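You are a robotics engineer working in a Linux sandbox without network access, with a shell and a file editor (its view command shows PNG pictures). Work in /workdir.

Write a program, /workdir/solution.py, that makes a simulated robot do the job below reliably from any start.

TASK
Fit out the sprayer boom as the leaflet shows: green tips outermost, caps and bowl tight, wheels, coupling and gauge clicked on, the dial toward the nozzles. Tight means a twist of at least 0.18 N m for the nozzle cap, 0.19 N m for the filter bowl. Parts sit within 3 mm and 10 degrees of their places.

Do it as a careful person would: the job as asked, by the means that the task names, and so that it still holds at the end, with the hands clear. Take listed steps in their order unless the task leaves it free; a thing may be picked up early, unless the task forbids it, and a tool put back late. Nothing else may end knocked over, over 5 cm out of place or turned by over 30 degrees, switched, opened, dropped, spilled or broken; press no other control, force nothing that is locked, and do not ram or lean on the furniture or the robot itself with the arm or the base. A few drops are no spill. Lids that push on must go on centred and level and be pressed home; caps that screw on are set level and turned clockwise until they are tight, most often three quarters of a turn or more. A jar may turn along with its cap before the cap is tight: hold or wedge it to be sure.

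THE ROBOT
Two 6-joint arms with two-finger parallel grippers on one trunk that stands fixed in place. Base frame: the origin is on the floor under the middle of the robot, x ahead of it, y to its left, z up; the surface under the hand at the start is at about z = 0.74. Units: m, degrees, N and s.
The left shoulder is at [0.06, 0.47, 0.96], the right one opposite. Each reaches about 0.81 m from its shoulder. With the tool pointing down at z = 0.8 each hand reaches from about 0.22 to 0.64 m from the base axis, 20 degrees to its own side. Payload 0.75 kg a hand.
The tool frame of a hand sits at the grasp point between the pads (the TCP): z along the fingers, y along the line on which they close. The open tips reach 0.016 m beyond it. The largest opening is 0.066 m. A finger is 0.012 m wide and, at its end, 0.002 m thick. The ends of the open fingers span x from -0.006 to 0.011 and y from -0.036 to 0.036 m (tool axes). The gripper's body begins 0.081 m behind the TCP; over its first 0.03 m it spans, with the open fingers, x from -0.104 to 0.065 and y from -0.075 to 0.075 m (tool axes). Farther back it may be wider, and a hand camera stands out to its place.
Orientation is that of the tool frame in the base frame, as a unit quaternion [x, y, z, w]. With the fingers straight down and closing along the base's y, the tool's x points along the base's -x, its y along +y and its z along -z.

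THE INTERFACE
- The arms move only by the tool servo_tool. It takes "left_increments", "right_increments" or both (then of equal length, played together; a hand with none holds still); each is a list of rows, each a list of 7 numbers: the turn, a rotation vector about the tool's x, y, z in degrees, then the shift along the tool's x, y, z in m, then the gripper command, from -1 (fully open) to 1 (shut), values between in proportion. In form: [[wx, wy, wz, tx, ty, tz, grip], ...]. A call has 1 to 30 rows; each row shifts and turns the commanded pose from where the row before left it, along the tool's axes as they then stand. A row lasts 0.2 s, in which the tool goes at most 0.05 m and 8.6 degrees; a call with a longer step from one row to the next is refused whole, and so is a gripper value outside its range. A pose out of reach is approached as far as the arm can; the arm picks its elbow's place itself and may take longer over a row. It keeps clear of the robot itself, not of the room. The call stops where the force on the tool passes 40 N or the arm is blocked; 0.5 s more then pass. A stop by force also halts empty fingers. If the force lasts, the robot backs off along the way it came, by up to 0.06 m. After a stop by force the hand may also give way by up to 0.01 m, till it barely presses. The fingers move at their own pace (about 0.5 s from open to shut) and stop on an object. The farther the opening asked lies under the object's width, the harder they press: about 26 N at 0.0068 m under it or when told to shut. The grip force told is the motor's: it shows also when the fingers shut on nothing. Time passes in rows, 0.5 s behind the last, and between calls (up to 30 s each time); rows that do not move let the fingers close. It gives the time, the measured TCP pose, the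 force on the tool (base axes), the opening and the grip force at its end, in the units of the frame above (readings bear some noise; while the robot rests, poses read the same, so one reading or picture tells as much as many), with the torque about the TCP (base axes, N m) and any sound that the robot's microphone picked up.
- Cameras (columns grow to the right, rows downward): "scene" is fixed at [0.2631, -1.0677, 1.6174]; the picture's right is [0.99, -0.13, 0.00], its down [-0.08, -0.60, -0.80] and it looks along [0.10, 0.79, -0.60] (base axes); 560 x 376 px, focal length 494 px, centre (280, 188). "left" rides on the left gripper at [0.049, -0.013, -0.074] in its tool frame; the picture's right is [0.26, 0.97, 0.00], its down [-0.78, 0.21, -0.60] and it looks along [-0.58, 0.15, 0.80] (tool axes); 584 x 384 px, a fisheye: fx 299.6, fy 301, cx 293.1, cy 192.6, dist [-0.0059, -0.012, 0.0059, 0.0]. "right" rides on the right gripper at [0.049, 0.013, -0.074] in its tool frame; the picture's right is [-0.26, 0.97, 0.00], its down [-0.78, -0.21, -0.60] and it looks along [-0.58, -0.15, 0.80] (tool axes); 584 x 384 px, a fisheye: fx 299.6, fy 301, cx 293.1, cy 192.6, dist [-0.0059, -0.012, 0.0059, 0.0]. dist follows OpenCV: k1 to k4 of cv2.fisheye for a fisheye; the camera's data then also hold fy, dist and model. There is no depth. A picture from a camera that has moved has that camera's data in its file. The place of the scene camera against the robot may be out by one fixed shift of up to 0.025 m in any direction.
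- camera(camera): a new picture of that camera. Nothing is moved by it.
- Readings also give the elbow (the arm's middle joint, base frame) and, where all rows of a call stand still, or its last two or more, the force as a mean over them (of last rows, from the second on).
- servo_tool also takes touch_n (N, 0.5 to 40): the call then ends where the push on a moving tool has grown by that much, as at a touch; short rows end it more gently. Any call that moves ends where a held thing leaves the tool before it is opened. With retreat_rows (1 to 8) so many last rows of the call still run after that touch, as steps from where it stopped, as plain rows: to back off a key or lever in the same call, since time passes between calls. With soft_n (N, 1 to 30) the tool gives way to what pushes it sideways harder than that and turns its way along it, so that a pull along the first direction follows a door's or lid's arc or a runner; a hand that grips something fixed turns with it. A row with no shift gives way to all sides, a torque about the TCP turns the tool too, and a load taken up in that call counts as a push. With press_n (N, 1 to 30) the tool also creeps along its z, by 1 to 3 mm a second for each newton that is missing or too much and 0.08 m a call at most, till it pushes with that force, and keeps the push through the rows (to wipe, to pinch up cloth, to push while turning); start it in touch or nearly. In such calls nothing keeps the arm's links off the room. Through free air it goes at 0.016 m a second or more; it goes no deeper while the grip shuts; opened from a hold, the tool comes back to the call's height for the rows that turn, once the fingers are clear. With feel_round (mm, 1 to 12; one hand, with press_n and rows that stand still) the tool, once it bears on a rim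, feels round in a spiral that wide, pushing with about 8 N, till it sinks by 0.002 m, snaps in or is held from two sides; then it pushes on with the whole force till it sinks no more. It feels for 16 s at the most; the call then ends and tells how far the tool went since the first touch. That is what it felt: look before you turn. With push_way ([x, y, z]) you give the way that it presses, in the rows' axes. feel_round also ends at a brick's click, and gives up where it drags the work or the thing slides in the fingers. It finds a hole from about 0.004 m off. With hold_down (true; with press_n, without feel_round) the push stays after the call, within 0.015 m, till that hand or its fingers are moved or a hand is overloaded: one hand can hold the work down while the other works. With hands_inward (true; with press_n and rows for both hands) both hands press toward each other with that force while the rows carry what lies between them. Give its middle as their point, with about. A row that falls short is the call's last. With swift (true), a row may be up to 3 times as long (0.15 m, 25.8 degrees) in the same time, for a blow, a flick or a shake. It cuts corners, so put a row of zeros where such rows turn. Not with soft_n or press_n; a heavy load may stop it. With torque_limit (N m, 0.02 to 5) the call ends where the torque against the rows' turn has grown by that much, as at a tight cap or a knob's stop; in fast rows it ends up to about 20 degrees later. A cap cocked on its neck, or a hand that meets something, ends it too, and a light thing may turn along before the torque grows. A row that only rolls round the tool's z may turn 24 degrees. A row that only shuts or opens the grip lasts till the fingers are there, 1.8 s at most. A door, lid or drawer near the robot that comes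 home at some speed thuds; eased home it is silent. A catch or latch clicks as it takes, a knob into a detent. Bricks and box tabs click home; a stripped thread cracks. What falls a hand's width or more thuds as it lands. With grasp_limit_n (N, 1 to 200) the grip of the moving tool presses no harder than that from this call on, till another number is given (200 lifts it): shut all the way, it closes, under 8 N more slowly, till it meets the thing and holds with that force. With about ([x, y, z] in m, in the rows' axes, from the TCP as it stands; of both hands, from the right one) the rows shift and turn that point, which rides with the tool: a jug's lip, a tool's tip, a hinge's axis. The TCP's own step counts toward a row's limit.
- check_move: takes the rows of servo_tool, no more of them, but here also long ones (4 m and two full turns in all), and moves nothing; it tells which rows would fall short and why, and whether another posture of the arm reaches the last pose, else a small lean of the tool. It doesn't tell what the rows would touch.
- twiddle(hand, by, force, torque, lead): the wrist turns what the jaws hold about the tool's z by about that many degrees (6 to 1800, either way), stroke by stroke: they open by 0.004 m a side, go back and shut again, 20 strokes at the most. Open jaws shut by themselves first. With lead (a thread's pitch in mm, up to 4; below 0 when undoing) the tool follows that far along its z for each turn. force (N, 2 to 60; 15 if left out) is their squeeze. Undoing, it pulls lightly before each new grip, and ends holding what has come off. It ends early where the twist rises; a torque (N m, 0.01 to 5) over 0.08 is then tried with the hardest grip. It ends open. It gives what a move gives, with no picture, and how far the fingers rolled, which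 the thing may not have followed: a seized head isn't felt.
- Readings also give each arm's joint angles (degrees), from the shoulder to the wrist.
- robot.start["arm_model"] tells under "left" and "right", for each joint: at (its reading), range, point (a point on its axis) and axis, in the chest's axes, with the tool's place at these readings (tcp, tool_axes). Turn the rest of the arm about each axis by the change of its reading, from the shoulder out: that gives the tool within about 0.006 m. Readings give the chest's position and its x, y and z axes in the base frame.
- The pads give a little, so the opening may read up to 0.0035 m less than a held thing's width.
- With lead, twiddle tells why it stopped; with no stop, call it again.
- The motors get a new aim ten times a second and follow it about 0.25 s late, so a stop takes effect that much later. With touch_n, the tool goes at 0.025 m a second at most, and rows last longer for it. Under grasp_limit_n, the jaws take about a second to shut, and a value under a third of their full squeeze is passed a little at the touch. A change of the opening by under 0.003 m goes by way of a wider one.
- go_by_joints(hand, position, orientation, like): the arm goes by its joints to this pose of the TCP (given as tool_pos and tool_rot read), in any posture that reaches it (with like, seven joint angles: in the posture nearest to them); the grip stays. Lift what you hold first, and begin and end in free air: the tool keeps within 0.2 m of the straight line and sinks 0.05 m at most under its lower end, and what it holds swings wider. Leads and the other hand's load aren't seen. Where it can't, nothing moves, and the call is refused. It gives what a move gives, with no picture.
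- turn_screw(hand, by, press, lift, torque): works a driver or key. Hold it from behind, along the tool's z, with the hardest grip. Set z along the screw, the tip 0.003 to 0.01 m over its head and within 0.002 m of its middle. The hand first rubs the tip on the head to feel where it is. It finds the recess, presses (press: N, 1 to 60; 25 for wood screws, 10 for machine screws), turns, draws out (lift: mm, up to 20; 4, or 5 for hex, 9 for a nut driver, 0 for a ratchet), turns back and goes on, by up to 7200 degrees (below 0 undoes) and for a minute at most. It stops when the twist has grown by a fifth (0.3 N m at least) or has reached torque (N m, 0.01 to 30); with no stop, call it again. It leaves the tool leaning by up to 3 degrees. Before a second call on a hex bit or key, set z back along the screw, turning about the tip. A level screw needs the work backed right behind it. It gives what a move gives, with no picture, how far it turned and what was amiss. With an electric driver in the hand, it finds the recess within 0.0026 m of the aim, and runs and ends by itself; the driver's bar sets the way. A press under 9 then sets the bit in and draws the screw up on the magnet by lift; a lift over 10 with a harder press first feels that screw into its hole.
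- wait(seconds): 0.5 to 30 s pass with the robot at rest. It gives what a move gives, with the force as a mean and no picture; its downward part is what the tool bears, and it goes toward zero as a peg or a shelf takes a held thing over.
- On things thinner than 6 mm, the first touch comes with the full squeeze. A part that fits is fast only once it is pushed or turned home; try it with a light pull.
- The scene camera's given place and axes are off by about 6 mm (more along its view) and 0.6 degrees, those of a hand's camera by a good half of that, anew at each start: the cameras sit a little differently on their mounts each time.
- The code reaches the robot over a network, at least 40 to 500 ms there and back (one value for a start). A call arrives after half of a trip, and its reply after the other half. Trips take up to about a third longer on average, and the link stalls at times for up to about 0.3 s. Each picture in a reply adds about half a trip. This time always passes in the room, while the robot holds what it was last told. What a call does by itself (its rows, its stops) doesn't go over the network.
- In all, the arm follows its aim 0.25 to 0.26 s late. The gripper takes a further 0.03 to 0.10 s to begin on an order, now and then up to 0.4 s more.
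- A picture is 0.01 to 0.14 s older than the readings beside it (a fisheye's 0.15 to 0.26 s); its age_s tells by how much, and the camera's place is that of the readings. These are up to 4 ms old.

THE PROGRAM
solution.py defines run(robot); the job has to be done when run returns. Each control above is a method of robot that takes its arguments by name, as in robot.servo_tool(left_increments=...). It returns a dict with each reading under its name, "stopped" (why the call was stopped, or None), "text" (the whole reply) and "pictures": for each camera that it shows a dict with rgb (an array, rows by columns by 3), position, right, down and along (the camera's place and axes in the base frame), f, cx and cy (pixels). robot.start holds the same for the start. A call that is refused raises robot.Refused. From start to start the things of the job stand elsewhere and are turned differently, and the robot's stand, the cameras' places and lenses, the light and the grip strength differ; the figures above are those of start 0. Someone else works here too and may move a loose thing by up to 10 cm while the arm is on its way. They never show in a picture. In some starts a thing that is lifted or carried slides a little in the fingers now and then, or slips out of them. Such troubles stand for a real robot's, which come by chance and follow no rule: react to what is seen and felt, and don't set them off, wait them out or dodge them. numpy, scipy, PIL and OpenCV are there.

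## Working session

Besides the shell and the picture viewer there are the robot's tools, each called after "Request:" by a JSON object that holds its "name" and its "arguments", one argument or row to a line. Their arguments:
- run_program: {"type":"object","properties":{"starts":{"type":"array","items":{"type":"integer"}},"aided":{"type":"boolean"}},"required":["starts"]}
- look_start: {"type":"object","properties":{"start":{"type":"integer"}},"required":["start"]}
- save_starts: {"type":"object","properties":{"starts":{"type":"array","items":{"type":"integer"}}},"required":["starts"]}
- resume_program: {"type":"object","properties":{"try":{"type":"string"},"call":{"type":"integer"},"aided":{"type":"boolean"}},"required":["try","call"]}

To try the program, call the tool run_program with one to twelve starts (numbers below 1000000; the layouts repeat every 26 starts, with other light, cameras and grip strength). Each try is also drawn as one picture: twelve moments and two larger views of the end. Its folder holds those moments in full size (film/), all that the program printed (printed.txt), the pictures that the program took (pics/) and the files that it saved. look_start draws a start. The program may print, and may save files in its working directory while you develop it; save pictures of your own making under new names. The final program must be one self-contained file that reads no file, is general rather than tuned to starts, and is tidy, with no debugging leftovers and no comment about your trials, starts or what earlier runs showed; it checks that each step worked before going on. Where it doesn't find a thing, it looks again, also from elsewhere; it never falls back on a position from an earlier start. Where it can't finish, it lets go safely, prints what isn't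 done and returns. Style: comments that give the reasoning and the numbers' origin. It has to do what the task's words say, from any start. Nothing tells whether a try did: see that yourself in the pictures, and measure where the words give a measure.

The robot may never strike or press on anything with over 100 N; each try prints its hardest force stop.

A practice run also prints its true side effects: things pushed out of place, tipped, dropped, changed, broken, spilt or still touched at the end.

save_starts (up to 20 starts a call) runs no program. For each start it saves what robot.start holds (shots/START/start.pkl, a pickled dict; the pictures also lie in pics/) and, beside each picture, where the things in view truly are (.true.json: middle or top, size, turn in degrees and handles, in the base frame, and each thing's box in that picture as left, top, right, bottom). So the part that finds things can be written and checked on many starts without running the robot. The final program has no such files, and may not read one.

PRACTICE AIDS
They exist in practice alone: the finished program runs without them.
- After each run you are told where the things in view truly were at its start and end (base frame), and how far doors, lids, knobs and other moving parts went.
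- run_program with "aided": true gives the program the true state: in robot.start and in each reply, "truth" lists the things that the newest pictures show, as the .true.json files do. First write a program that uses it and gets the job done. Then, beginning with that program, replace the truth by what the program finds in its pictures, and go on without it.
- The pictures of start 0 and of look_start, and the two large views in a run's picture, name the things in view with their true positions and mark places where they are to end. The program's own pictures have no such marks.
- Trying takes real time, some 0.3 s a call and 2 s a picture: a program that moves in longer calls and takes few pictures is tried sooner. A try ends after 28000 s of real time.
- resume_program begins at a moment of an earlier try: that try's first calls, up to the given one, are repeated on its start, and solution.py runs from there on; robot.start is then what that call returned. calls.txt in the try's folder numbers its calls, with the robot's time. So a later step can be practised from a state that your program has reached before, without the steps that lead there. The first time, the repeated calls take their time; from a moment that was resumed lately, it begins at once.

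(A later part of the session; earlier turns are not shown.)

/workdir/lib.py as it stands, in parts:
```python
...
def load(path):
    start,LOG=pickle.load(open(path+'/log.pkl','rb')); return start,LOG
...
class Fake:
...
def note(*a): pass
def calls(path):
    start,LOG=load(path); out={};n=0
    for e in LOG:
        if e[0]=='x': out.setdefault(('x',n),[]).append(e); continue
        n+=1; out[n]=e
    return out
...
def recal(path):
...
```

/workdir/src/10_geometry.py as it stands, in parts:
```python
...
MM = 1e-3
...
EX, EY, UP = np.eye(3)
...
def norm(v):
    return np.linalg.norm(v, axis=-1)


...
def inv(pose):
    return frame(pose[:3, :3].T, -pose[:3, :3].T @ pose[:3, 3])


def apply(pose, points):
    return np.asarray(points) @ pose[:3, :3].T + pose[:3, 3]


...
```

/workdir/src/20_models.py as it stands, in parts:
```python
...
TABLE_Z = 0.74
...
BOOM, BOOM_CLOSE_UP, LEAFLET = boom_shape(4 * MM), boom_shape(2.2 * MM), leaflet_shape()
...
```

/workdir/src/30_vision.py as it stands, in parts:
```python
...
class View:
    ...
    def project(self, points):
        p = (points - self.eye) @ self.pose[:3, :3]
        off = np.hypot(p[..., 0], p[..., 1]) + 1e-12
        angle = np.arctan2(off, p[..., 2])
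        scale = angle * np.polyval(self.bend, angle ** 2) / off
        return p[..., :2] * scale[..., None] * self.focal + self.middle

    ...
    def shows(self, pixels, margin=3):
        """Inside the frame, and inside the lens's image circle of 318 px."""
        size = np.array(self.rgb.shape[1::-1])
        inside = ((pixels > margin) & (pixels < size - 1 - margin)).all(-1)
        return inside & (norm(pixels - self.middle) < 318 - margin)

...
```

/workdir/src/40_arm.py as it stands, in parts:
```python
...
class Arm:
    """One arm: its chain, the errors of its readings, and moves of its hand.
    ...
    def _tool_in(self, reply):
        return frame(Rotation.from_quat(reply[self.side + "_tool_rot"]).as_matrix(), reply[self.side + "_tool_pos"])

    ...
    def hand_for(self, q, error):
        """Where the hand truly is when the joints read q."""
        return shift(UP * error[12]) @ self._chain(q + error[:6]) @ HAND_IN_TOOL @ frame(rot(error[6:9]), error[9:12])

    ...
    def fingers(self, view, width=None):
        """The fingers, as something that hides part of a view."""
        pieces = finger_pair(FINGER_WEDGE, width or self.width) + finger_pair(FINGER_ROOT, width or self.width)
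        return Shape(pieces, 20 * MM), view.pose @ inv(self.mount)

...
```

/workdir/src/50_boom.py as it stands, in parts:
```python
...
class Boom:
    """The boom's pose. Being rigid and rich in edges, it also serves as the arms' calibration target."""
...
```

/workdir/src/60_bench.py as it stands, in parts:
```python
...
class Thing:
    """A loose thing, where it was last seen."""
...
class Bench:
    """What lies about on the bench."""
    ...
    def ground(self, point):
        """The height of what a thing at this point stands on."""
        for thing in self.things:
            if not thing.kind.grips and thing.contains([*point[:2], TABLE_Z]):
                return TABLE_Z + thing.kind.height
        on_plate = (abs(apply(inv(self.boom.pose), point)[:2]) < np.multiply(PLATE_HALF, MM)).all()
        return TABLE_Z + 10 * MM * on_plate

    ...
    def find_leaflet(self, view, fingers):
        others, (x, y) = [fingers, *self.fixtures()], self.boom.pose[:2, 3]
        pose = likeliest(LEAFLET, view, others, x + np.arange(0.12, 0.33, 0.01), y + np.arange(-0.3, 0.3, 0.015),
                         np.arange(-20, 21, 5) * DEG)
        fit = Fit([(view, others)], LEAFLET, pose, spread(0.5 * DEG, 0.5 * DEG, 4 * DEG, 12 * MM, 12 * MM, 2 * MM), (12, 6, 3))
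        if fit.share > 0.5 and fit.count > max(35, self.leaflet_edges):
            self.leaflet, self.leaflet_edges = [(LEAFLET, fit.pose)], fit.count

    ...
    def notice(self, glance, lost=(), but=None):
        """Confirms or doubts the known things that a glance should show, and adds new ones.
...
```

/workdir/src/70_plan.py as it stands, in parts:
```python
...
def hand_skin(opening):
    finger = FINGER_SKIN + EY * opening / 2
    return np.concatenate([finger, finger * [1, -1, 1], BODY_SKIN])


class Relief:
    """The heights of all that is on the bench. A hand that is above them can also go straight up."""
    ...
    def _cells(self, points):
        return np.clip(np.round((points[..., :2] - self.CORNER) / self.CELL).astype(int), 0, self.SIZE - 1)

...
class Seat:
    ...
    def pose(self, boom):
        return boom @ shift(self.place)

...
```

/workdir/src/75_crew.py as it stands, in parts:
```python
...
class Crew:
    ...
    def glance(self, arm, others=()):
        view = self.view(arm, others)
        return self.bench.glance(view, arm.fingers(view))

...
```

```bash
cd /workdir && cat src/50* src/60*
```

```text
# ---------------------------------------------------------------- the boom, and the arms' errors

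def upright(x, y, yaw=0.0, z=TABLE_Z):
    return frame(yaw_matrix(yaw), (x, y, z))


def likeliest(shape, view, others, xs, ys, yaws):
    """Of a grid of poses on the bench, the one where a large thing's pattern correlates best with the view."""
    eye, low, high = np.array([-0.1, 0, 2.0]), shape.points.min(0) - 18 * MM, shape.points.max(0) + 18 * MM
    rays = unit(grid(np.linspace(low[0], high[0], 17), np.linspace(low[1], high[1], 31), [0]) - eye)
    depth, colour = shape.cast(eye, rays)
    bench = np.isinf(depth)
    depth[bench], colour[bench] = -eye[2] / rays[bench, 2], TABLE
    points, pattern = eye + depth[:, None] * rays, tone(colour) - tone(colour).mean(0)
    image, free = cv2.GaussianBlur(tone(view.rgb), (0, 0), 2.5), np.float32(np.isinf(view.render(others)[0]))
    best = (-1, None)
    for yaw in yaws:
        places = grid(xs, ys, [TABLE_Z])
        pixels = view.project(points @ yaw_matrix(yaw).T + places[:, None])
        weight = (sample(free, pixels) * view.shows(pixels))[..., None]
        seen = sample(image, pixels)
        seen = (seen - (seen * weight).sum(1, keepdims=True) / (weight.sum(1, keepdims=True) + 1)) * weight
        score = (seen * pattern).sum((1, 2)) / np.sqrt((seen ** 2).sum((1, 2)) * (pattern ** 2).sum() + 1e-6)
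        if score.max() > best[0]:
            best = (score.max(), frame(yaw_matrix(yaw), places[score.argmax()]))
    return best[1]


class Boom:
    """The boom's pose. Being rigid and rich in edges, it also serves as the arms' calibration target."""

    LOCKED = 0.4        # share of edges found; a right fit has over 0.5, a wrong one under 0.3
    # How far the readings may be out: the task gives some mm and 2 to 6 degrees.
    ERRORS = np.r_[np.array([1, 1, 1.5, 3, 3, 3, 1.5, 1.5, 1.5]) * DEG, np.array([3, 3, 3, 3]) * MM]
    PLAY = np.r_[np.array([0.25, 0.25, 0.6]) * DEG, [0.6 * MM] * 3]     # what no fixed error explains

    def __init__(self, arms):
        self.arms, self.pose, self.sightings = arms, None, []

    def sight(self, arm, view):
        """Looks for the boom in a view, and if it is there, learns from it."""
        view = arm.placed(view)
        fingers = arm.fingers(view)
        if self.pose is None:       # anywhere that both arms might reach
            ranges = np.arange(0.36, 0.6, 0.01), np.arange(-0.4, 0.4, 0.01), np.arange(-20, 21, 5) * DEG
        else:
            steps = np.arange(-2, 3) * 0.6 if any(s[0] is arm for s in self.sightings) else np.arange(-6, 7)
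            ranges = self.pose[0, 3] + steps * 0.01, self.pose[1, 3] + steps * 0.01, rotvec(self.pose)[2] + steps * 2 * DEG
        fit = Fit([(view, [fingers])], BOOM, likeliest(BOOM, view, [fingers], *ranges),
                  spread(*[3 * DEG] * 3, *[12 * MM] * 3), (14, 10, 6, 3))
        if fit.share < self.LOCKED or fit.count < 100:
            return False
        hand = fingers[1]
        to_hand = np.kron(np.eye(2), hand[:3, :3].T)
        to_hand[3:, :3] = hand[:3, :3].T @ np.cross(np.eye(3), hand[:3, 3] - apply(fit.pose, BOOM.centre)).T
        doubt = to_hand @ np.linalg.inv(fit.information) @ to_hand.T + np.diag(self.PLAY ** 2)
        self.sightings.append((arm, view.angles, inv(hand) @ fit.pose, np.linalg.inv(np.linalg.cholesky(doubt))))
        if self.pose is None:
            self.pose = fit.pose
        self._solve()
        return True

    def touch_up(self, arm, view, others):
        """Corrects where the hand is taken to be, if the view shows enough of the boom; gives the view so placed."""
        fit = Fit([(view, [arm.fingers(view), *others])], BOOM_CLOSE_UP, self.pose, spread(*[0.5 * DEG] * 3, *[2.5 * MM] * 3),
                  (12, 6, 3), apply(inv(self.pose), arm.hand[:3, 3]))
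        note('    boom', round(fit.share, 2), round(fit.count), (self.pose @ inv(fit.pose) @ arm.hand - arm.hand)[:3, 3] / MM, rotvec(self.pose @ inv(fit.pose)) / DEG)  #D
        if fit.share > 0.8 * self.LOCKED and fit.count > 60:
            arm.touch_up = self.pose @ inv(fit.pose) @ arm.touch_up
        return view.moved(arm.hand @ arm.mount)

    def near(self, point):
        return (abs(apply(inv(self.pose), point)[:2]) < np.add(PLATE_HALF, 90) * MM).all()

    def _solve(self):
        """The boom's pose, flat on the bench, and the arms' errors that best explain all sightings."""
        def unpack(x):
            return upright(x[0] / 100, x[1] / 100, x[2] * DEG), dict(zip(self.arms, x[3:].reshape(2, -1) * self.ERRORS))

        def misses(x):
            pose, errors = unpack(x)
            rests = [(seen @ inv(pose) @ arm.hand_for(q, errors[arm]), weight) for arm, q, seen, weight in self.sightings]
            return np.concatenate([x[3:]] + [weight @ np.r_[rotvec(rest), rest[:3, 3]] for rest, weight in rests])

        start = np.r_[self.pose[:2, 3] * 100, rotvec(self.pose)[2] / DEG,
                      np.concatenate([arm.error / self.ERRORS for arm in self.arms])]
        self.pose, errors = unpack(least_squares(misses, start, loss="soft_l1", f_scale=2, max_nfev=8).x)
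        for arm in self.arms:
            arm.error = errors[arm]


# ---------------------------------------------------------------- finding the loose things

def looks(rgb):
    """Colours as points whose distance tells how unlike they look; 1 and more is wholly unlike.

    A strong colour keeps its hue through shade and gloss, a grey has only its brightness.
    """
    rgb = np.minimum(rgb, 255)
    chroma = tone(rgb)[..., 1:]
    strength = norm(chroma)[..., None]
    bright = 1.3 * (rgb.mean(-1, keepdims=True) / TABLE[0] - 1)
    return np.concatenate([bright / (1 + 4 * strength ** 2), chroma / np.hypot(strength, 0.7)], -1)


def unlike(a, b):
    return np.minimum(norm(a - b), 1)


class Glance:
    """A view, set against what it should show: the bare bench and a scene of known things."""

    DISC = np.array([p for p in grid(*[np.linspace(-1, 1, 21)] * 2) if norm(p) < 1])

    def __init__(self, view, scene):
        self.view, self.scene = view, scene
        self.depth, self.colour = view.render(scene)
        self.looks = looks(view.rgb)
        self.strange = unlike(self.looks, looks(self.colour))
        self.covered = np.zeros(self.depth.shape, np.uint8)

    def cover(self, shape, pose):
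        """Marks what a known thing explains."""
        if self.view.shows(self.view.project(apply(pose, shape.centre)), -150):
            cv2.fillConvexPoly(self.covered, cv2.convexHull(np.int32(self.view.project(apply(pose, shape.points)))), 1)

    def blobs(self, hue):
        """The middle of each unexplained patch of a hue, or of dark; the largest first."""
        tint, saturation, value = cv2.split(cv2.cvtColor(self.view.rgb, cv2.COLOR_RGB2HSV))
        if hue is None:
            mask, explained = (value < 0.58 * TABLE[0]) & (saturation < 0.4), np.isfinite(self.depth)
        else:
            mask = ((tint - hue[0]) % 360 < hue[1] - hue[0]) & (saturation > 0.22) & (value > 40)
            explained = abs(self.colour[..., 0] - self.colour[..., 2]) > 20
        explained = cv2.dilate(self.covered | explained, np.ones((11, 11)))
        mask = cv2.morphologyEx(np.uint8(mask & (explained == 0)), cv2.MORPH_OPEN, np.ones((3, 3)))
        _, _, stats, middles = cv2.connectedComponentsWithStats(mask)
        areas = stats[:, cv2.CC_STAT_AREA]
        return [middles[i] for i in np.argsort(-areas) if i > 0 and areas[i] > 20]

    def match(self, shape, pose, wander=0):
        """How well a thing would explain the picture, if shifted over the bench by up to some steps.

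        Gives the area explained, that as a share of what it could explain, the share of it in sight, and the pose.
        """
        view, centre = self.view, apply(pose, shape.centre)
        middle, size = view.project(centre), 1.1 * view.focal[0] * shape.radius / norm(centre - view.eye)
        pixels = middle + size * self.DISC
        depth, colour = view.expect(pixels, [(shape, pose)])
        inside = np.isfinite(depth)
        steps = 0.12 * size * grid(*[np.arange(-wander, wander + 1)] * 2)
        pixels, own = pixels[inside] + steps[:, None], looks(colour[inside])
        in_sight = (sample(np.minimum(self.depth, 9), pixels) > depth[inside]) & view.shows(pixels)
        gain = ((sample(self.strange, pixels) - unlike(sample(self.looks, pixels), own)) * in_sight).sum(1)
        best = gain.argmax()
        moved = shift(view.on_level(middle + steps[best], centre[2]) - centre) @ pose
        return (gain[best] * (0.11 * shape.radius) ** 2, gain[best] / (unlike(own, 0) @ in_sight[best] + 1),
                in_sight[best].sum() / max(1, inside.sum()), moved)


class Thing:
    """A loose thing, where it was last seen."""

    def __init__(self, kind, pose):
        self.kind, self.pose = kind, pose
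        self.eyes, self.credit, self.merit, self.doubt = [], 0, 0, np.inf

    @property
    def centre(self):
        return apply(self.pose, self.kind.shape.centre)

    @property
    def solid(self):
        return self.kind.shape, self.pose

    @property
    def standing(self):
        return self.pose[2, 2] > 0.97

    @property
    def sure(self):
        """Seen at the same place from two directions, as no chance likeness would be."""
        ways = unit(np.array(self.eyes) - self.centre)
        return self.credit > 1 and (ways @ ways.T).min() < np.cos(10 * DEG)

    def contains(self, point):
        point, corners = apply(inv(self.pose), point), self.kind.shape.points
        return ((point > corners.min(0) - 2 * MM) & (point < corners.max(0) + 2 * MM)).all(-1).any()

    def clashes(self, other):
        """Whether the two would fill the same room. Parts may stand in the racks' holes."""
        if self.kind.grips or other.kind.grips:
            return self.contains(other.centre) or other.contains(self.centre)
        return self.contains(0.8 * apply(other.pose, other.kind.shape.points) + 0.2 * other.centre)

    def seen(self, view, fit):
        self.eyes.append(view.eye)
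        self.credit, self.merit = min(self.credit + 1, 4), max(self.merit, fit.merit)
        doubt = norm(view.eye - self.centre) / (fit.in_sight * fit.share) ** 2
        if doubt < self.doubt:
            self.pose, self.doubt = fit.pose, doubt


class Bench:
    """What lies about on the bench."""

    KINDS = RACK, BLOCK, STRAINER, GREEN_TIP, RED_TIP, CAP, SCREEN, BOWL, WHEEL, GAUGE, COUPLING
    XS, YS = (-0.23, 0.32), (-0.6, 0.6)     # its top round the boom, as far back as a hand gets
    SIGHT = 0.55                            # beyond this a tip is under 11 px across
    GROUNDS = 0, 10 * MM, RACK.height, BLOCK.height
    NEARBY = np.array([EX, -EX, EY, -EY]) * 2 * MM

    def __init__(self, boom):
        self.boom, self.things, self.fitted = boom, [], {}     # fitted: the part on each seat
        self.leaflet, self.leaflet_edges = [], 0
        self.letdowns = []      # hand poses at which a grasp came to nothing

    def holds(self, points, margin=0.0):
        x, y, _ = apply(inv(self.boom.pose), points).T
        return (x > self.XS[0] + margin) & (x < self.XS[1] - margin) & (y > self.YS[0] + margin) & (y < self.YS[1] - margin)

    def ground(self, point):
        """The height of what a thing at this point stands on."""
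        for thing in self.things:
            if not thing.kind.grips and thing.contains([*point[:2], TABLE_Z]):
                return TABLE_Z + thing.kind.height
        on_plate = (abs(apply(inv(self.boom.pose), point)[:2]) < np.multiply(PLATE_HALF, MM)).all()
        return TABLE_Z + 10 * MM * on_plate

    def fixtures(self):
        return [(BOOM, self.boom.pose), *self.leaflet, *(thing.solid for thing in self.fitted.values())]

    def loose(self, but=None):
        return [thing.solid for thing in self.things if thing is not but]

    def find_leaflet(self, view, fingers):
        others, (x, y) = [fingers, *self.fixtures()], self.boom.pose[:2, 3]
        pose = likeliest(LEAFLET, view, others, x + np.arange(0.12, 0.33, 0.01), y + np.arange(-0.3, 0.3, 0.015),
                         np.arange(-20, 21, 5) * DEG)
        fit = Fit([(view, others)], LEAFLET, pose, spread(0.5 * DEG, 0.5 * DEG, 4 * DEG, 12 * MM, 12 * MM, 2 * MM), (12, 6, 3))
        if fit.share > 0.5 and fit.count > max(35, self.leaflet_edges):
            self.leaflet, self.leaflet_edges = [(LEAFLET, fit.pose)], fit.count

    def balance(self, view, fingers):
        """Scales the view's colours so that the bench is TABLE."""
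        pixels = grid(np.arange(6, 584, 12.0), np.arange(6, 384, 12.0))
        pixels = pixels[view.shows(pixels) & self.holds(view.on_level(pixels, TABLE_Z))]
        bare = np.isinf(view.expect(pixels, [fingers, *self.fixtures(), *self.loose()])[0])
        if bare.sum() > 10:
            view.rgb = view.rgb * np.float32(TABLE / np.median(sample(view.rgb, pixels[bare]), 0))

    def glance(self, view, fingers):
        self.balance(view, fingers)
        return Glance(view, [fingers, *self.fixtures()])

    def weigh(self, kind, pose, glance, but=None, reaches=(5, 3)):
        """Fits a resting thing to a glance; the fit also tells how well the picture bears it out."""
        tilt = 0.5 * DEG if abs(pose[2, 2]) > 0.99 else 5 * DEG
        belief = spread(tilt, tilt, 20 * DEG, 10 * MM, 10 * MM, 1.2 * MM)
        fit = Fit([(glance.view, glance.scene + self.loose(but))], kind.shape, pose, belief, reaches)
        fit.area, fit.likeness, fit.in_sight, _ = glance.match(kind.shape, fit.pose)
        # Things that are there give about 0.6 of their edges and 0.5 of their colours.
        fit.good = fit.share > 0.35 and fit.share + fit.likeness > 0.75 and fit.in_sight > 0.4
        fit.kind, fit.merit = kind, fit.area * fit.share
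        return fit

    def guesses(self, glance, pixel, kinds, lying):
        """Area explained, kind and pose of the likeliest things, standing or also lying, round a pixel."""
        found = []
        for kind in kinds:
            for rest, height in itertools.product(kind.rests if lying else kind.rests[:1], self.GROUNDS):
                ground = TABLE_Z + height
                place = glance.view.on_level(pixel, ground + apply(rest, kind.shape.centre)[2])
                under = [self.ground(place + step) for step in self.NEARBY] if kind.grips else [TABLE_Z]
                if np.isclose(ground, under).any():
                    matches = [glance.match(kind.shape, upright(*place[:2], yaw, ground) @ rest, 4)
                               for yaw in kind.yaws(rest, 22 * DEG)]
                    found += [(area, kind, pose) for area, likeness, _, pose
                              in sorted(matches, key=lambda match: -match[0])[:2] if likeness > 0.15]
        found.sort(key=lambda guess: -guess[0])
        return [guess for guess in found[:8] if guess[0] > 0.6 * found[0][0]]

    def examine(self, thing, aslant, close):
        """Tells from two glances how a thing rests, and places it by the close one; forgets it if it is gone.

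        From one side alone, a lying part can have the outline of a standing one.
        """
        verdicts = []
        for _, kind, pose in self.guesses(aslant, aslant.view.project(thing.centre), [thing.kind], True):
            first = self.weigh(kind, pose, aslant, thing)
            second = max((self.weigh(kind, start, close, thing, (8, 5, 3)) for start in
                          (first.pose, close.match(kind.shape, first.pose, round(60 * MM / kind.shape.radius))[3])),
                         key=lambda fit: fit.share + fit.likeness)
            note('      guess', round(np.arccos(first.pose[2, 2]) / DEG), round((first.pose[2, 3] - TABLE_Z) / MM), [(round(f.area * 1e6), round(f.share, 2), round(f.likeness, 2)) for f in (first, second)], (second.pose - first.pose)[:3, 3] / MM, round(norm(rotvec(second.pose @ inv(first.pose))) / DEG))  #D
            if second.good or first.good and second.share > (0.25 if second.likeness > 0.1 else 0.33):
                apart = norm(apply(first.pose, kind.shape.centre) - apply(second.pose, kind.shape.centre))
                bent = angle_between(first.pose[:3, 2], second.pose[:3, 2])
                likely = 1 + 0.08 * (pose[2, 2] > 0.99) - (apart / (25 * MM)) ** 2 - (bent / (45 * DEG)) ** 2
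                verdicts.append(((first.area + second.area) * (first.share + second.share) ** 0.3 * likely, second))
        if verdicts:
            fit = max(verdicts, key=lambda verdict: verdict[0])[1]
            spin = rotvec(inv(thing.pose) @ fit.pose)[2]    # of the turns that look alike, keep the nearest
            fit.pose, thing.doubt = fit.pose @ frame(yaw_matrix(wrap(spin, thing.kind.period or 1e-6) - spin)), np.inf
            thing.seen(close.view, fit)
        else:
            self.things.remove(thing)

    def seated(self, seat, glances, play):
        """The pose at which some glances show a part on its seat, or None. play: how far it may be off the axis."""
        shape, home = seat.kind.shape, seat.pose(self.boom.pose)
        poses = [raised(home, height) @ frame(yaw_matrix(yaw))
                 for height in np.arange(0, seat.depth + 3 * MM, 3 * MM) for yaw in seat.kind.yaws(home, 15 * DEG)]
        best = 0, None
        for pose in sorted(poses, key=lambda pose: -sum(glance.match(shape, pose)[0] for glance in glances))[:4]:
            fit = Fit([(glance.view, glance.scene + self.loose()) for glance in glances], shape, pose,
                      spread(*[play / (25 * MM)] * 2, 9 * DEG, play, play, 4 * MM), (10, 5, 3))
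            area, likeness = np.mean([glance.match(shape, fit.pose)[:2] for glance in glances], 0)
            note('      seated', round(fit.share, 2), round(likeness, 2), round(area * 1e6), (inv(home) @ fit.pose)[:3, 3] / MM, rotvec(inv(home) @ fit.pose) / DEG)  #D
            if fit.share > 0.27 and fit.share + likeness > 0.6 and area * fit.share > best[0]:
                best = area * fit.share, fit.pose
        return best[1]

    def notice(self, glance, lost=(), but=None):
        """Confirms or doubts the known things that a glance should show, and adds new ones.

        If some kinds are lost, it looks only for those, and also for ones that have fallen over.
        """
        view = glance.view
        for thing in self.things:
            pixel, distance = view.project(thing.centre), norm(thing.centre - view.eye)
            if thing is not but and distance < self.SIGHT and view.shows(pixel):
                _, likeness, in_sight, pose = glance.match(*thing.solid, 3)
                fit = self.weigh(thing.kind, pose, glance, thing) if likeness > 0.15 else None
                if fit and fit.good:
                    thing.seen(view, fit)
                elif (likeness < 0.15 and glance.match(*thing.solid)[2] > 0.8
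                      and view.expect(pixel[None], self.loose(thing))[0][0] > distance):
                    thing.credit -= 1
            if thing.kind.grips or not lost:
                glance.cover(*thing.solid)
        self.things = [thing for thing in self.things if thing.credit > 0]
        kinds = lost or self.KINDS
        for hue in dict.fromkeys(kind.hue for kind in kinds):
            for pixel in glance.blobs(hue):
                place = view.on_level(pixel, TABLE_Z + 30 * MM)
                column, row = pixel.round().astype(int)
                if (self.holds(place) and not glance.covered[row, column]
                        and norm(place - view.eye) < min(self.SIGHT, glance.depth[row, column] + 15 * MM)):
                    guesses = self.guesses(glance, pixel, [kind for kind in kinds if kind.hue == hue], bool(lost))
                    fits = [fit for _, kind, pose in guesses for fit in [self.weigh(kind, pose, glance)] if fit.good]
                    if fits:
                        self._add(max(fits, key=lambda fit: fit.merit), glance)

    def _add(self, fit, glance):
        """Two things cannot share a place: the one that explains more of a picture stays."""
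        new = Thing(fit.kind, fit.pose)
        new.seen(glance.view, fit)
        rivals = [old for old in self.things if old.clashes(new)]
        if self.holds(new.centre) and all(old.merit < new.merit and not (old.sure and old.kind is new.kind) for old in rivals):
            self.things = [old for old in self.things if old not in rivals] + [new]
            glance.cover(*new.solid)
```

```bash
cd /workdir && cat exp/rec.py lib.py edit.py rng.sh nt.sh
```

```text
import pickle, time, traceback
LOG=[]
np.set_printoptions(suppress=True,linewidth=220,precision=2)
OUT=open('note.txt','w')
def note(*a): print('[%d]'%sum(1 for x in LOG if x[0]!='x'),*[str(round(x,2) if isinstance(x,float) else x).replace('np.float64','').replace('np.float32','') for x in a],file=OUT,flush=True)
class Rec:
    def __init__(s,robot): s._r=robot; s.start=robot.start; s.Refused=robot.Refused
    def __getattr__(s,n):
        def f(**k):
            r=getattr(s._r,n)(**k); c=dict(r)
            c['pictures']={c_:dict(p,rgb=cv2.imencode('.jpg',np.asarray(p['rgb']),[1,97,cv2.IMWRITE_JPEG_SAMPLING_FACTOR,cv2.IMWRITE_JPEG_SAMPLING_FACTOR_444])[1]) for c_,p in r.get('pictures',{}).items()}
            LOG.append((n,k,c))
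            ex=[l for l in r['text'].split('\n') if not l.startswith(('left_','right_','chest','time_s','taken','stops so far','left joints allow','right joints allow'))]
            if ex: note('   !',' | '.join(ex)[:330])
            return r
        return f
main=run
def run(robot):
    t=time.time()
    try: main(Rec(robot))
    except Exception: note(traceback.format_exc()); print(traceback.format_exc()[-500:])
    finally:
        note('real',round(time.time()-t),'cpu',round(time.process_time())); pickle.dump((robot.start,LOG),open('log.pkl','wb'))
def keep(view,thing): LOG.append(('x',view.pose,[(thing.kind.name,thing.pose)],view.angles))
def true(p):
    T=[e for e in LOG if e[0]=='camera'][-1][2].get('truth')
    if not T: return ''
    t=min(T,key=lambda t:norm(t['centre']-p))
    return 'TRUE %s z%s tilt %d yaw %d'%(np.round((t['centre']-p)/MM,1),np.round((np.array(t['foot_top_z'])-TABLE_Z)/MM),t['tilt'],t['yaw']) if norm(t['centre']-p)<.03 else 'TRUE none'
import glob,pickle,json,sys,os,time
for f in sorted(glob.glob('/workdir/src/*.py')): exec(compile(open(f).read(),f,'exec'))
np.set_printoptions(suppress=True,linewidth=200,precision=2)
def load(path):
    start,LOG=pickle.load(open(path+'/log.pkl','rb')); return start,LOG
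def pic(entry):
    p=list(entry[2]['pictures'].values())[0]; return dict(p,rgb=cv2.imdecode(p['rgb'],1))
def save(name,rgb): cv2.imwrite('/workdir/v/'+name,np.clip(np.asarray(rgb),0,255).astype(np.uint8)[:,:,::-1])
def montage(ims,cols):
    ims=list(ims)+[0*ims[0]]*(-len(ims)%cols)
    return np.vstack([np.hstack(ims[i:i+cols]) for i in range(0,len(ims),cols)])
class Fake:
    def __init__(s,start): s.start=start
def sub(f,a,b):
    s=open(f).read(); assert s.count(a)==1,(f,a,s.count(a)); open(f,'w').write(s.replace(a,b))
class Replay:
    def __init__(s,start): s.start=start
    def camera(s,camera): return {'text':'','pictures':{camera:s.next}}
def replay_views(path):
    start,LOG=load(path); rb=Replay(start); A={h:Arm(rb,h) for h in('left','right')}; out=[]
    for e in LOG:
        if e[0]=='servo_tool':
            for a in A.values(): a.reply=e[2]; a.tool=a._tool_in(e[2])
        if e[0]=='camera':
            a=A[e[1]['camera']]; rb.next=pic(e); out.append((a,a.look()))
    for a in A.values(): a.reply=start
    return list(A.values()),out
def calibrated(s):
    arms,V=replay_views(f'runs/007_start{s}'); B=Boom(arms); B.pose,c=pickle.load(open(f'runs/007_start{s}/cal.pkl','rb'))
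    for a,(e,m) in zip(arms,c): a.error,a.mount=e,m
    return arms,B,[(a,a.placed(v)) for a,v in V[:22]]
def truth(s):
    T={}
    for f in glob.glob(f'/workdir/shots/{s%26}/pics/*.true.json'):
        for t in json.load(open(f))['things']: T[t['name'],tuple(t['centre'])]=t
    return list(T.values())
NAMES={'nozzle strainer':'strainer','green spray tip':'green tip','red spray tip':'red tip','nozzle cap':'cap','pressure gauge':'gauge','hose coupling':'coupling','gauge block':'block'}
def note(*a): pass
def calls(path):
    start,LOG=load(path); out={};n=0
    for e in LOG:
        if e[0]=='x': out.setdefault(('x',n),[]).append(e); continue
        n+=1; out[n]=e
    return out
def sheet(path,ns,cols=3,name='a.png',scale=1):
    C=calls(path); ims=[]
    for n in ns:
        while C[n][0]!='camera': n-=1
        p=pic(C[n]); im=cv2.resize(p['rgb'],None,fx=scale,fy=scale,interpolation=cv2.INTER_AREA if scale<1 else cv2.INTER_CUBIC)
        cv2.putText(im,str(n),(5,20),0,.6,(255,0,255),2); ims.append(im)
    save(name,montage(ims,cols))
def recal(path):
    arms,V=replay_views(path); B=Boom(arms); C=calls(path); ns=[n for n in C if isinstance(n,int) and C[n][0]=='camera']
    if not os.path.exists(path+'/cal.pkl'):
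        for a in arms:
            mine=[v for b,v in V if b is a][:8]; a.find_mount(mine[:3])
            for v in mine: B.sight(a,v)
        pickle.dump((B.pose,[(a.error,a.mount) for a in arms]),open(path+'/cal.pkl','wb'))
    B.pose,c=pickle.load(open(path+'/cal.pkl','rb'))
    for a,(e,m) in zip(arms,c): a.error,a.mount=e,m
    return arms,B,{n:(a,a.placed(v)) for n,(a,v) in zip(ns,V)}
def overlay(v,solids,scale=1.5):
    im=cv2.resize(np.clip(v.rgb,0,255).astype(np.uint8),None,fx=scale,fy=scale,interpolation=cv2.INTER_CUBIC)
    for sh,po in solids:
        P=apply(po,sh.edges(apply(inv(po),v.eye))[0]); px=v.project(P); k=v.shows(px); P,px=P[k],px[k]
        if len(P):
            for p in px[v.expect(px,[(sh,po)])[0]>norm(P-v.eye)-.5*MM]: im[int((p[1]+.5)*scale),int((p[0]+.5)*scale)]=(0,255,0)
    return im
def kept(path,name):
    C=calls(path); out=[]
    for k in C:
        if isinstance(k,tuple):
            for e in C[k]:
                if e[2][0][0]==name:
                    n=k[1]; cands=[m for m in range(n,n-8,-1) if m in C and C[m][0]=='camera']
                    m=cands[1] if (len(C[k])>1 and e is C[k][0]) else cands[0]
                    out.append((m,View(pic(C[m]),e[1]),e[2][0][1]))
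    return out
def crop(v,solids,c,r,size=260,label=''):
    "upright zoom round point c (r = width in m) with the visible model edges as dots"
    mid=v.project(c); k=size/(300*r/norm(c-v.eye))
    im=cv2.warpAffine(np.clip(v.rgb,0,255).astype(np.uint8),np.array([[-k,0,size/2+k*mid[0]],[0,-k,size/2+k*mid[1]]]),(size,size),flags=cv2.INTER_CUBIC)
    for i,(sh,po) in enumerate(solids):
        P=apply(po,sh.edges(apply(inv(po),v.eye))[0]); px=v.project(P); ok=v.shows(px); P,px=P[ok],px[ok]
        if len(P):
            for p in px[v.expect(px,solids)[0]>norm(P-v.eye)-.5*MM]: cv2.circle(im,tuple(np.round(size/2-k*(p-mid)).astype(int).tolist()),1,[(0,255,0),(0,255,255)][i>0],-1)
    cv2.putText(im,label,(3,14),0,.5,(255,0,255),1); return im
def held_cases(path):
    "each Hold.look of a run: call, kind, view, arm, width, prior and fitted pose in the hand, true tilt, boom"
    arms,B,V=recal(path); C=calls(path); K={k.name:k for k in Bench.KINDS}; out=[]
    vec=lambda tag,b: np.array([float(x) for x in re.search(tag+r' \[([^]]*)\]',b).group(1).split()])
    for b in open(path+'/note.txt'):
        if ' held ' in b and 'dfoot' in b:
            n=int(b[1:b.index(']')]); e=C['x',n][0]; arm,v=V[n]; v=v.moved(e[1]); hand=e[1]@inv(arm.mount); new=inv(hand)@e[2][0][1]
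            old=frame(rot(vec('drot',b)*DEG).T@new[:3,:3],new[:3,3]-vec('dfoot',b)*MM); t=re.search(r'tilt (\d+)',b)
            out.append((n,K[e[2][0][0]],v,arm,float(re.search(r' w ([\d.]+)',b).group(1))*MM,old,new,int(t.group(1)) if t else -1,B))
    return out
def sub(f,a,b):
    s=open(f).read(); assert s.count(a)==1,(f,a,s.count(a)); open(f,'w').write(s.replace(a,b))
def span(f,a,b,new):
    "replace from a up to (not including) b; b None = end"
    s=open(f).read(); assert s.count(a)==1,(f,a,s.count(a)); i=s.index(a); j=s.index(b,i+1) if b else len(s); open(f,'w').write(s[:i]+new+s[j:])
import glob
G,M,P,V,A,B,BE=[glob.glob('/workdir/src/%d*'%n)[0] for n in(10,20,25,30,40,50,60)]
PL,J='/workdir/src/70_plan.py','/workdir/src/80_job.py'

C='/workdir/src/75_crew.py'
#!/bin/bash
# rng.sh run start from to [regex]  -> notes between call numbers
awk -v a=$3 -v b=$4 -F'[][]' '$2>=a && $2<=b' runs/$1_start$2/note.txt | sed -E 's/\[ */[/g; s/ *\]/]/g; s/; the commanded.*//; s/([0-9]{2}\.[0-9]|[1-9]\.[0-9])[0-9]/\1/g' | tr -s ' ' | grep -E "${5:-.}" | cut -c1-${W:-170}
#!/bin/bash
# nt.sh run start [from-pattern] [lines]
sed -n "/${3:-surveyed}/,\$p" runs/$1_start$2/note.txt | sed 's/\[ */[/g; s/ *\]/]/g' | tr -s ' ' | head -${4:-1000} | cut -c1-${W:-260}
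```

```bash
cd /workdir && W=200 ./rng.sh 013 27 312 326 'pick|settle|TROUBLE|REVIEW|SEAT|moved|!' ; echo; W=200 ./rng.sh 013 13 285 340 'pick|settle|TROUBLE|SEAT|moved|!' | head -60
```

```text
[315] moved [0.39 0.21 -0.06] [-0.17 0.05 -0.] tilt 0 TRUE [3.1 3.8 -0.] z[10. 32.] tilt 0 yaw -109
[316] settle [-2. 2.2 2.4] [-2.8 -3.5 1.3]
[317] settle [-0.19 0.5 -1.0] [0.8 -0.3 -2.1]
[318] settle [5.4 -0.87 -12.0] [-7.9 -7.1 15.3]
[319] settle [5.4 -0.86 -11.6] [-10.3 -8.7 22.8]
[320] TROUBLE the right hand has met something
[320] SEAT green tip at -150 mm along the boom 2 t 779.7
[320] pick green tip [0.5 -0.07 0.76] right rescue 13.8 pitch 29 lean 29 open 17.0
[325] moved [-0.34 -0.23 0.] [0.13 -0.19 0.] tilt 0 TRUE [3.5 4. -0.1] z[10. 32.] tilt 0 yaw -109
[326] settle [0.45 0.13 0.43] [-0.7 -1.7 1.1]

[290] moved [0.09 0.14 0.13] [0.12 -0.15 0.] tilt 0 TRUE [-2.4 5.1 0.3] z[10. 32.] tilt 0 yaw 75
[291] settle [-2.1 2.9 -12.0] [-2.1 -3.2 16.9]
[292] settle [-2.2 3.1 -11.9] [-11.3 -11.3 21.6]
[293] TROUBLE the right hand has met something
[293] SEAT red tip at -50 mm along the boom 2 t 681.3
[293] pick red tip [0.48 -0.01 0.76] right rescue 24.7 pitch 14 lean 14 open 17.9
[297] moved [-0.13 0.03 0.11] [0.03 0.05 -0.] tilt 0 TRUE [-2.3 5.1 0.1] z[10. 32.] tilt 0 yaw 75
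[298] settle [-1.0 4.4 -11.9] [-3.2 -1. 15.4]
[299] settle [-0.93 4.7 -11.9] [-13.2 -15.5 17.8]
[300] TROUBLE the right hand has met something
[300] SEAT red tip at -50 mm along the boom 3 t 707.4
[300] pick red tip [0.48 -0.01 0.76] right rescue 27.3 pitch 14 lean 14 open 17.9
[304] moved [0.06 -0.13 -0.02] [-0.02 -0.04 0.] tilt 0 TRUE [-2.3 5.2 0.2] z[10. 32.] tilt 0 yaw 75
[305] settle [1.4 3.3 -4.2] [0.7 1.7 4.2]
[306] settle [1.4 3.2 -4.1] [0.3 1.7 4.2]
[307] settle [1.4 3.2 -4.1] [1.7 2.6 3.4]
[308] settle [1.3 3.1 -4.0] [-0.2 0.9 4.6]
[309] settle [1.3 5.2 -15.7] [-7.8 -8.2 19.3]
[310] settle [1.4 5.4 -15.7] [-11.4 -10.5 21.8]
[311] TROUBLE the right hand has met something
[311] SEAT red tip at -50 mm along the boom 4 t 738.4
[311] pick red tip [0.48 -0.01 0.76] right rescue 29.8 pitch 14 lean 14 open 17.9
[315] moved [-0.05 0.14 -0.03] [0.07 0.03 0.] tilt 0 TRUE [-2.3 5.1 0.2] z[10. 32.] tilt 0 yaw 75
[316] settle [-0.85 3.3 -12.1] [-3.5 -3.3 14.6]
[317] settle [-0.77 3.6 -11.9] [-4.9 -5.2 20.3]
[318] TROUBLE the right hand has met something
[318] SEAT red tip at -50 mm along the boom 5 t 766.2
[318] pick red tip [0.48 -0.01 0.76] left rescue 30.9 pitch 29 lean 29 open 17.0
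[324] moved [0.21 0.06 0.17] [0.09 0.01 0.] tilt 0 TRUE [-2.5 5.1 0.] z[10. 32.] tilt 0 yaw 75
[325] settle [5.9 0.12 -5.6] [-7.9 10.1 9.4]
[326] settle [5.7 -0.05 -5.5] [-4.4 5. 12.]
[327] TROUBLE the left hand has met something
[327] SEAT red tip at -50 mm along the boom 6 t 806.2
[327] pick red tip [0.48 -0.01 0.76] left rescue 30.9 pitch 29 lean 29 open 17.0
[332] moved [0.05 -0.11 -0.18] [-0.24 0.03 -0.] tilt 0 TRUE [-2.5 5.1 0.2] z[10. 32.] tilt 0 yaw 75
[333] settle [-4.4 0.37 -5.5] [1.4 1.4 6.3]
[334] settle [-4.3 0.67 -5.4] [-9.8 9.9 8.5]
[335] TROUBLE the left hand has met something
[335] SEAT red tip at -50 mm along the boom 7 t 838.4
[335] pick red tip [0.48 -0.01 0.76] right rescue 32.3 pitch 14 lean 14 open 17.9
```

```bash
cd /workdir && cat > d1.py <<'E'
from lib import *
def hands(path,ns):
    arms,B,V=recal(path); C=calls(path); out=[]
    for n in ns:
        m=max(k[1] for k in C if isinstance(k,tuple) and k[1]<=n); e=C['x',m][-1]
        side='left' if 'left_increments' in C[n][1] else 'right'
        arm=[a for a in arms if a.side==side][0]
        tu=e[1]@inv(arm.mount)@inv(arm.hand_for(e[3],arm.error))
        arm.reply=C[n][2]; arm.tool=arm._tool_in(C[n][2])
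        out.append((n,arm,tu@arm.hand_for(arm.angles,arm.error),arm.width,e[2][0],arm.force))
    return B,out
if __name__=='__main__':
  for s,ns in ((13,(291,298,305,309,316,325,333)),(27,(318,))):
    B,out=hands(f'runs/013_start{s}',ns); R=Relief([(BOOM,B.pose)]); bi=inv(B.pose)
    for n,arm,h,w,(name,tp),F in out:
        hb=bi@h
        print(s,n,arm.side,'w',round(w/MM,1),'hand',hb[:3,3]/MM,'x',hb[:3,0],'y',hb[:3,1],'z',hb[:3,2],'tip',(bi@tp)[:3,3]/MM,'F',bi[:3,:3]@F)
        P=hand_skin(w); W=apply(h,P); gap=W[:,2]-R.maps[(*R._cells(W).T,0)]
        for i in np.argsort(gap)[:2]: print('     ',round(gap[i]/MM,1),'hand pt',P[i]/MM,'boom',apply(bi,W[i])/MM)
E
export OMP_NUM_THREADS=1; python3 d1.py
```

```text
13 291 right w 18.8 hand [  1.83 -78.33  52.35] x [-0.34  0.94 -0.08] y [0.91 0.35 0.23] z [ 0.24  0.   -0.97] tip [  1.04 -77.15   9.64] F [-2.08 -3.21 16.9 ]
      27.1 hand pt [-10.94 -17.   -17.33] boom [-14.13 -94.56  66.17]
      28.9 hand pt [ -9.72 -12.03 -13.83] boom [ -9.17 -91.68  63.81]
13 298 right w 18.4 hand [  2.77 -76.73  52.7 ] x [-0.33  0.94 -0.08] y [0.91 0.34 0.24] z [ 0.25  0.01 -0.97] tip [  0.91 -77.13   9.76] F [-3.2  -1.02 15.4 ]
      28.7 hand pt [-10.94 -16.8  -17.33] boom [-13.23 -92.88  66.31]
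      31.0 hand pt [-11.73 -16.95 -19.63] boom [-13.67 -93.71  68.57]
13 305 right w 17.6 hand [  2.89 -74.92  44.68] x [-0.34  0.94 -0.07] y [0.91 0.35 0.24] z [ 0.25  0.02 -0.97] tip [  0.97 -77.25   9.74] F [0.69 1.7  4.2 ]
      25.4 hand pt [ 22.92 -13.46 -60.97] boom [-32.39 -59.02  98.77]
      25.5 hand pt [-11.45 -20.74 -23.32] boom [-17.89 -93.2   63.09]
13 309 right w 18.0 hand [  1.86 -74.33  42.08] x [-0.34  0.94 -0.08] y [0.91 0.34 0.24] z [ 0.25  0.01 -0.97] tip [  0.97 -77.25   9.74] F [-7.76 -8.24 19.3 ]
      19.0 hand pt [ 22.05 -16.75 -58.02] boom [-35.45 -59.88  92.4 ]
      21.2 hand pt [ 22.75 -16.86 -60.36] boom [-36.37 -59.29  94.58]
13 316 right w 18.4 hand [  1.68 -76.97  52.51] x [-0.33  0.94 -0.08] y [0.91 0.34 0.23] z [ 0.24  0.01 -0.97] tip [  0.92 -77.12   9.71] F [-3.48 -3.32 14.6 ]
      28.7 hand pt [-10.94 -16.8  -17.33] boom [-14.19 -93.1   66.3 ]
      31.0 hand pt [-11.73 -16.95 -19.63] boom [-14.62 -93.91  68.56]
13 325 left w 16.4 hand [ -0.81 -81.07  47.85] x [-0.31 -0.82  0.48] y [-0.94  0.32 -0.05] z [-0.12 -0.47 -0.87] tip [  1.13 -77.05   9.88] F [-7.95 10.06  9.4 ]
      1.5 hand pt [ 4.93 -9.96  0.  ] boom [  7.09 -88.34  50.72]
      24.3 hand pt [-25.41 -36.01 -61.57] boom [ 48.15 -42.86  91.17]
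13 333 left w 16.4 hand [  0.14 -80.1   46.91] x [ 0.31  0.82 -0.49] y [ 0.95 -0.32  0.06] z [-0.11 -0.48 -0.87] tip [  1.17 -77.16   9.7 ] F [1.39 1.41 6.3 ]
      24.9 hand pt [ -7.7  -34.43 -56.95] boom [-28.49 -47.99  98.26]
      25.3 hand pt [ 23.59  25.88 -63.23] boom [ 38.81 -38.74  91.85]
27 318 right w 20.1 hand [29.57 10.83 35.26] x [0.92 0.24 0.32] y [ 0.25 -0.97  0.  ] z [ 0.31  0.08 -0.95] tip [27.07  9.21  9.95] F [-7.84 -7.16 15.3 ]
      1.8 hand pt [  7.89 -16.3  -10.71] boom [29.38 27.69 47.85]
      10.9 hand pt [ 6.28 14.7  -6.62] boom [37.02 -2.38 43.6 ]
```

```bash
cd /workdir && cat b13.py; ls shots | tr '\n' ' '; ls runs | tr '\n' ' '; ls *.pkl
```

```text
from lib import *
K={k.name:k for k in Bench.KINDS}
def world(s):
    arms,B,V=calibrated(s); be=Bench(B); T=truth(s); f=f'runs/007_start{s}/things.pkl'
    if not os.path.exists(f):
        for i in (2,13,3,14):
            if be.leaflet_edges<60: be.find_leaflet(V[i][1],V[i][0].fingers(V[i][1]))
        for vi,(a,v) in enumerate(V): be.notice(be.glance(v,a.fingers(v)))
        for th in be.things:
          if any(t['tilt']>50 and norm(t['centre']-th.centre)<.02 for t in T):
            G=[be.glance(v,a.fingers(v)) for a,v in V if v.shows(v.project(th.centre),20)]
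            th.pose=max((upright(*th.centre[:2],y*DEG,be.ground(th.centre))@th.kind.rests[1] for y in range(0,360,10)),key=lambda p:sum(g.match(th.kind.shape,p,4)[0] for g in G))
        pickle.dump(([p for _,p in be.leaflet],[(t.kind.name,t.pose) for t in be.things]),open(f,'wb'))
    l,t=pickle.load(open(f,'rb')); be.leaflet=[(LEAFLET,p) for p in l]; be.things=[Thing(K[n],p) for n,p in t]
    return arms,B,be,V
if __name__=='__main__':
  for s in map(int,sys.argv[1:]):
    arms,B,be,V=world(s); t0=time.time(); o=[]
    for seat in SEATS:
        th=max((t for t in be.things if t.kind is seat.kind),key=lambda t:t.centre[1],default=None)
        if th is None: o.append('NONE '+seat.name); continue
        if not th.standing: o.append('LYING%s%s'%(th.pose[:3,2],(apply(inv(B.pose),th.centre)/MM).round()))
        for i in range(5):
            try: pl=Planner(arms,be,th,seat); m=pl.best(); d=m is pl.direct
            except Trouble: o.append('FAIL '+seat.name+str((apply(inv(B.pose),th.centre)/MM).round())); break
            if m.end is None:
                h=th.pose@m.grasp.pose; o.append('RESCUE %s %s %.1f lean %d skew %d open %d clear %.1f at %s'%(th.kind.name,m.arm.side[0],m.cost,angle_between(h[:3,2],-UP)/DEG,angle_between(h[:3,1],th.pose[:3,2])/DEG,m.grasp.opening/MM,pl.relief.clearance(apply(h,hand_skin(m.grasp.opening)))/MM,(m.grasp.pose[:3,3]/MM).round())); break
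            if not d or m.cost>2.5 or i: o.append('%s%s %s %.1f p%d'%(th.kind.name[:3],'' if d else '-R%d'%(np.arccos(m.end[2,2]*.99999)/DEG),m.arm.side[0],m.cost,angle_between(m.grasp.pose[:3,2],-UP)/DEG))
            th.pose=m.end
            if d: break
        be.things.remove(th); th.pose=seat.pose(B.pose); be.fitted[seat]=th
    print(s,round(time.time()-t0),'s',' | '.join(o))
0 1 10 11 12 13 14 15 16 17 18 19 2 20 21 22 23 24 25 3 4 5 6 7 8 9 002_start1 004_start0 005_start0 005_start3 005_start8 006_start0 006_start3 007_start1 007_start12 007_start17 007_start18 007_start2 007_start25 007_start4 007_start5 008_start2 008_start25 008_start8 009_start2 009_start8 010_start2 010_start8 011_start2 011_start25 011_start3 011_start8 012_start10 012_start11 012_start6 012_start7 012_start9 013_start13 013_start14 013_start15 013_start16 013_start27 013_start28 013_start30 013_start31 013_start38 013_start43 013_start44 013_start6 boomfit.pkl
held_6.pkl
held_9.pkl
r1.pkl
r2.pkl
```

```bash
cd /workdir && cat > d2.py <<'E'
from lib import *
K={k.name:k for k in Bench.KINDS}
RUNS={1:'013_start27',2:'013_start28',4:'013_start30',5:'013_start31',12:'013_start38',17:'013_start43',18:'013_start44',6:'013_start6',13:'013_start13',14:'013_start14',15:'013_start15',16:'013_start16',7:'012_start7',9:'012_start9',10:'012_start10',11:'012_start11'}
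def world(s):
    path='runs/'+RUNS[s]; f=path+'/things.pkl'
    if not os.path.exists(f):
        arms,B,V=recal(path); be=Bench(B); C=calls(path)
        n0=int([l for l in open(path+'/note.txt') if 'surveyed' in l][0].split(']')[0][1:])
        W=[V[n] for n in V if n<=n0]
        for a,v in W:
            if be.leaflet_edges<60 and v.shows(v.project(apply(B.pose,.22*EX))): be.find_leaflet(v,a.fingers(v))
        for a,v in W: be.notice(be.glance(v,a.fingers(v)))
        X=[e[2][0] for k in C if isinstance(k,tuple) for e in C[k]]
        for t in be.things:
            for name,p in X:
                if name==t.kind.name and norm(apply(p,t.kind.shape.centre)-t.centre)<.012: t.pose=p; break
        pickle.dump((load(path)[0],[p for _,p in be.leaflet],[(t.kind.name,t.pose) for t in be.things if t.sure]),open(f,'wb'))
    start,l,t=pickle.load(open(f,'rb')); arms=[Arm(Fake(start),h) for h in('left','right')]; B=Boom(arms); be=Bench(B)
    B.pose,c=pickle.load(open(path+'/cal.pkl','rb'))
    for a,(e,m) in zip(arms,c): a.error,a.mount=e,m
    be.leaflet=[(LEAFLET,p) for p in l]; be.things=[Thing(K[n],p) for n,p in t]
    return arms,B,be
if __name__=='__main__':
  for s in map(int,sys.argv[1:]):
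    arms,B,be=world(s)
    print(s,'boom',B.pose[:2,3],[(t.kind.name,*(apply(inv(B.pose),t.centre)[:2]/MM).round().astype(int).tolist(),'' if t.standing else 'L') for t in be.things if be.ground(t.centre)==TABLE_Z+10*MM])
E
export OMP_NUM_THREADS=1; (python3 d2.py 1 2 4 5 12 17 18 6 > o1.txt &  python3 d2.py 13 14 15 16 7 9 10 11 > o2.txt; wait); cat o1.txt o2.txt
```

```text
1 boom [ 0.47 -0.08] [('green tip', 27, 9, '')]
2 boom [0.47 0.02] [('green tip', -70, 15, '')]
4 boom [ 0.47 -0.08] [('red tip', -3, 75, '')]
5 boom [0.47 0.02] []
12 boom [ 0.47 -0.08] [('red tip', 15, 72, '')]
17 boom [0.47 0.12] [('red tip', -68, 146, '')]
18 boom [ 0.47 -0.13] []
6 boom [ 0.47 -0.08] []
13 boom [0.47 0.06] [('red tip', 1, -77, '')]
14 boom [0.48 0.02] []
15 boom [ 0.47 -0.08] []
16 boom [ 0.47 -0.08] [('red tip', 2, 83, 'L')]
7 boom [0.42 0.18] []
9 boom [0.47 0.02] [('red tip', -78, -14, '')]
10 boom [ 0.47 -0.09] [('red tip', -69, 42, '')]
11 boom [ 0.47 -0.08] [('green tip', 1, 133, ''), ('red tip', -72, 29, '')]
```

```bash
cd /workdir && for s in 27 30 31 38 43 44 28 6 13 14 15 16; do echo "$s: $(W=200 ./rng.sh 013 $s 0 9999 ' pick ' | awk '{for(i=1;i<=NF;i++) if($i=="pitch"){c=$(i-1)}; if(c>5) print}' | sed -E 's/\[[-0-9. ]* [-0-9.]*\] //; s/ pick//; s/ open.*//' | head -6 | tr '\n' ';')"; done
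```

```text
27: [224] red tip left rescue 11.0 pitch 107 lean 16;[244] red tip left relay 39 6.0 pitch 83 lean 26;[306] green tip right direct 7.7 pitch 24 lean 24;[310] green tip right direct 8.5 pitch 18 lean 18;[320] green tip right rescue 13.8 pitch 29 lean 29;[531] cap left relay 0 5.8 pitch 42 lean 42;
30: [130] strainer right direct 6.6 pitch 42 lean 42;[175] red tip left rescue 16.8 pitch 10 lean 10;[214] red tip left rescue 35.3 pitch 43 lean 43;[220] red tip left rescue 19.5 pitch 29 lean 29;
31: [149] strainer left direct 6.1 pitch 48 lean 48;[302] green tip left rescue 11.6 pitch 117 lean 20;[318] green tip left relay 39 6.5 pitch 83 lean 19;[323] green tip left relay 107 9.7 pitch 104 lean 13;[344] green tip left relay 39 5.1 pitch 76 lean 31;
38: [139] strainer left relay 0 10.8 pitch 55 lean 55;[228] red tip right rescue 15.1 pitch 14 lean 14;[272] green tip left relay 0 5.6 pitch 36 lean 36;[278] green tip left rescue 22.2 pitch 99 lean 38;[286] green tip left rescue 34.9 pitch 104 lean 38;[307] green tip left relay 39 8.6 pitch 90 lean 19;
43: [752] coupling right rescue 15.7 pitch 47 lean 47;
44: [168] strainer right direct 5.4 pitch 42 lean 42;[285] red tip left relay 107 8.8 pitch 111 lean 5;[363] green tip right rescue 12.6 pitch 155 lean 25;
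28: 
6: [473] cap right rescue 12.8 pitch 41 lean 41;
13: [280] red tip left rescue 19.7 pitch 29 lean 29;[284] red tip right rescue 22.3 pitch 14 lean 14;[293] red tip right rescue 24.7 pitch 14 lean 14;[300] red tip right rescue 27.3 pitch 14 lean 14;[311] red tip right rescue 29.8 pitch 14 lean 14;[318] red tip left rescue 30.9 pitch 29 lean 29;
14: 
15: [189] strainer right rescue 11.5 pitch 89 lean 10;[320] green tip left relay 0 6.9 pitch 48 lean 48;
16: [191] red tip right rescue 18.9 pitch 31 lean 31;[202] red tip left rescue 20.5 pitch 10 lean 10;
```

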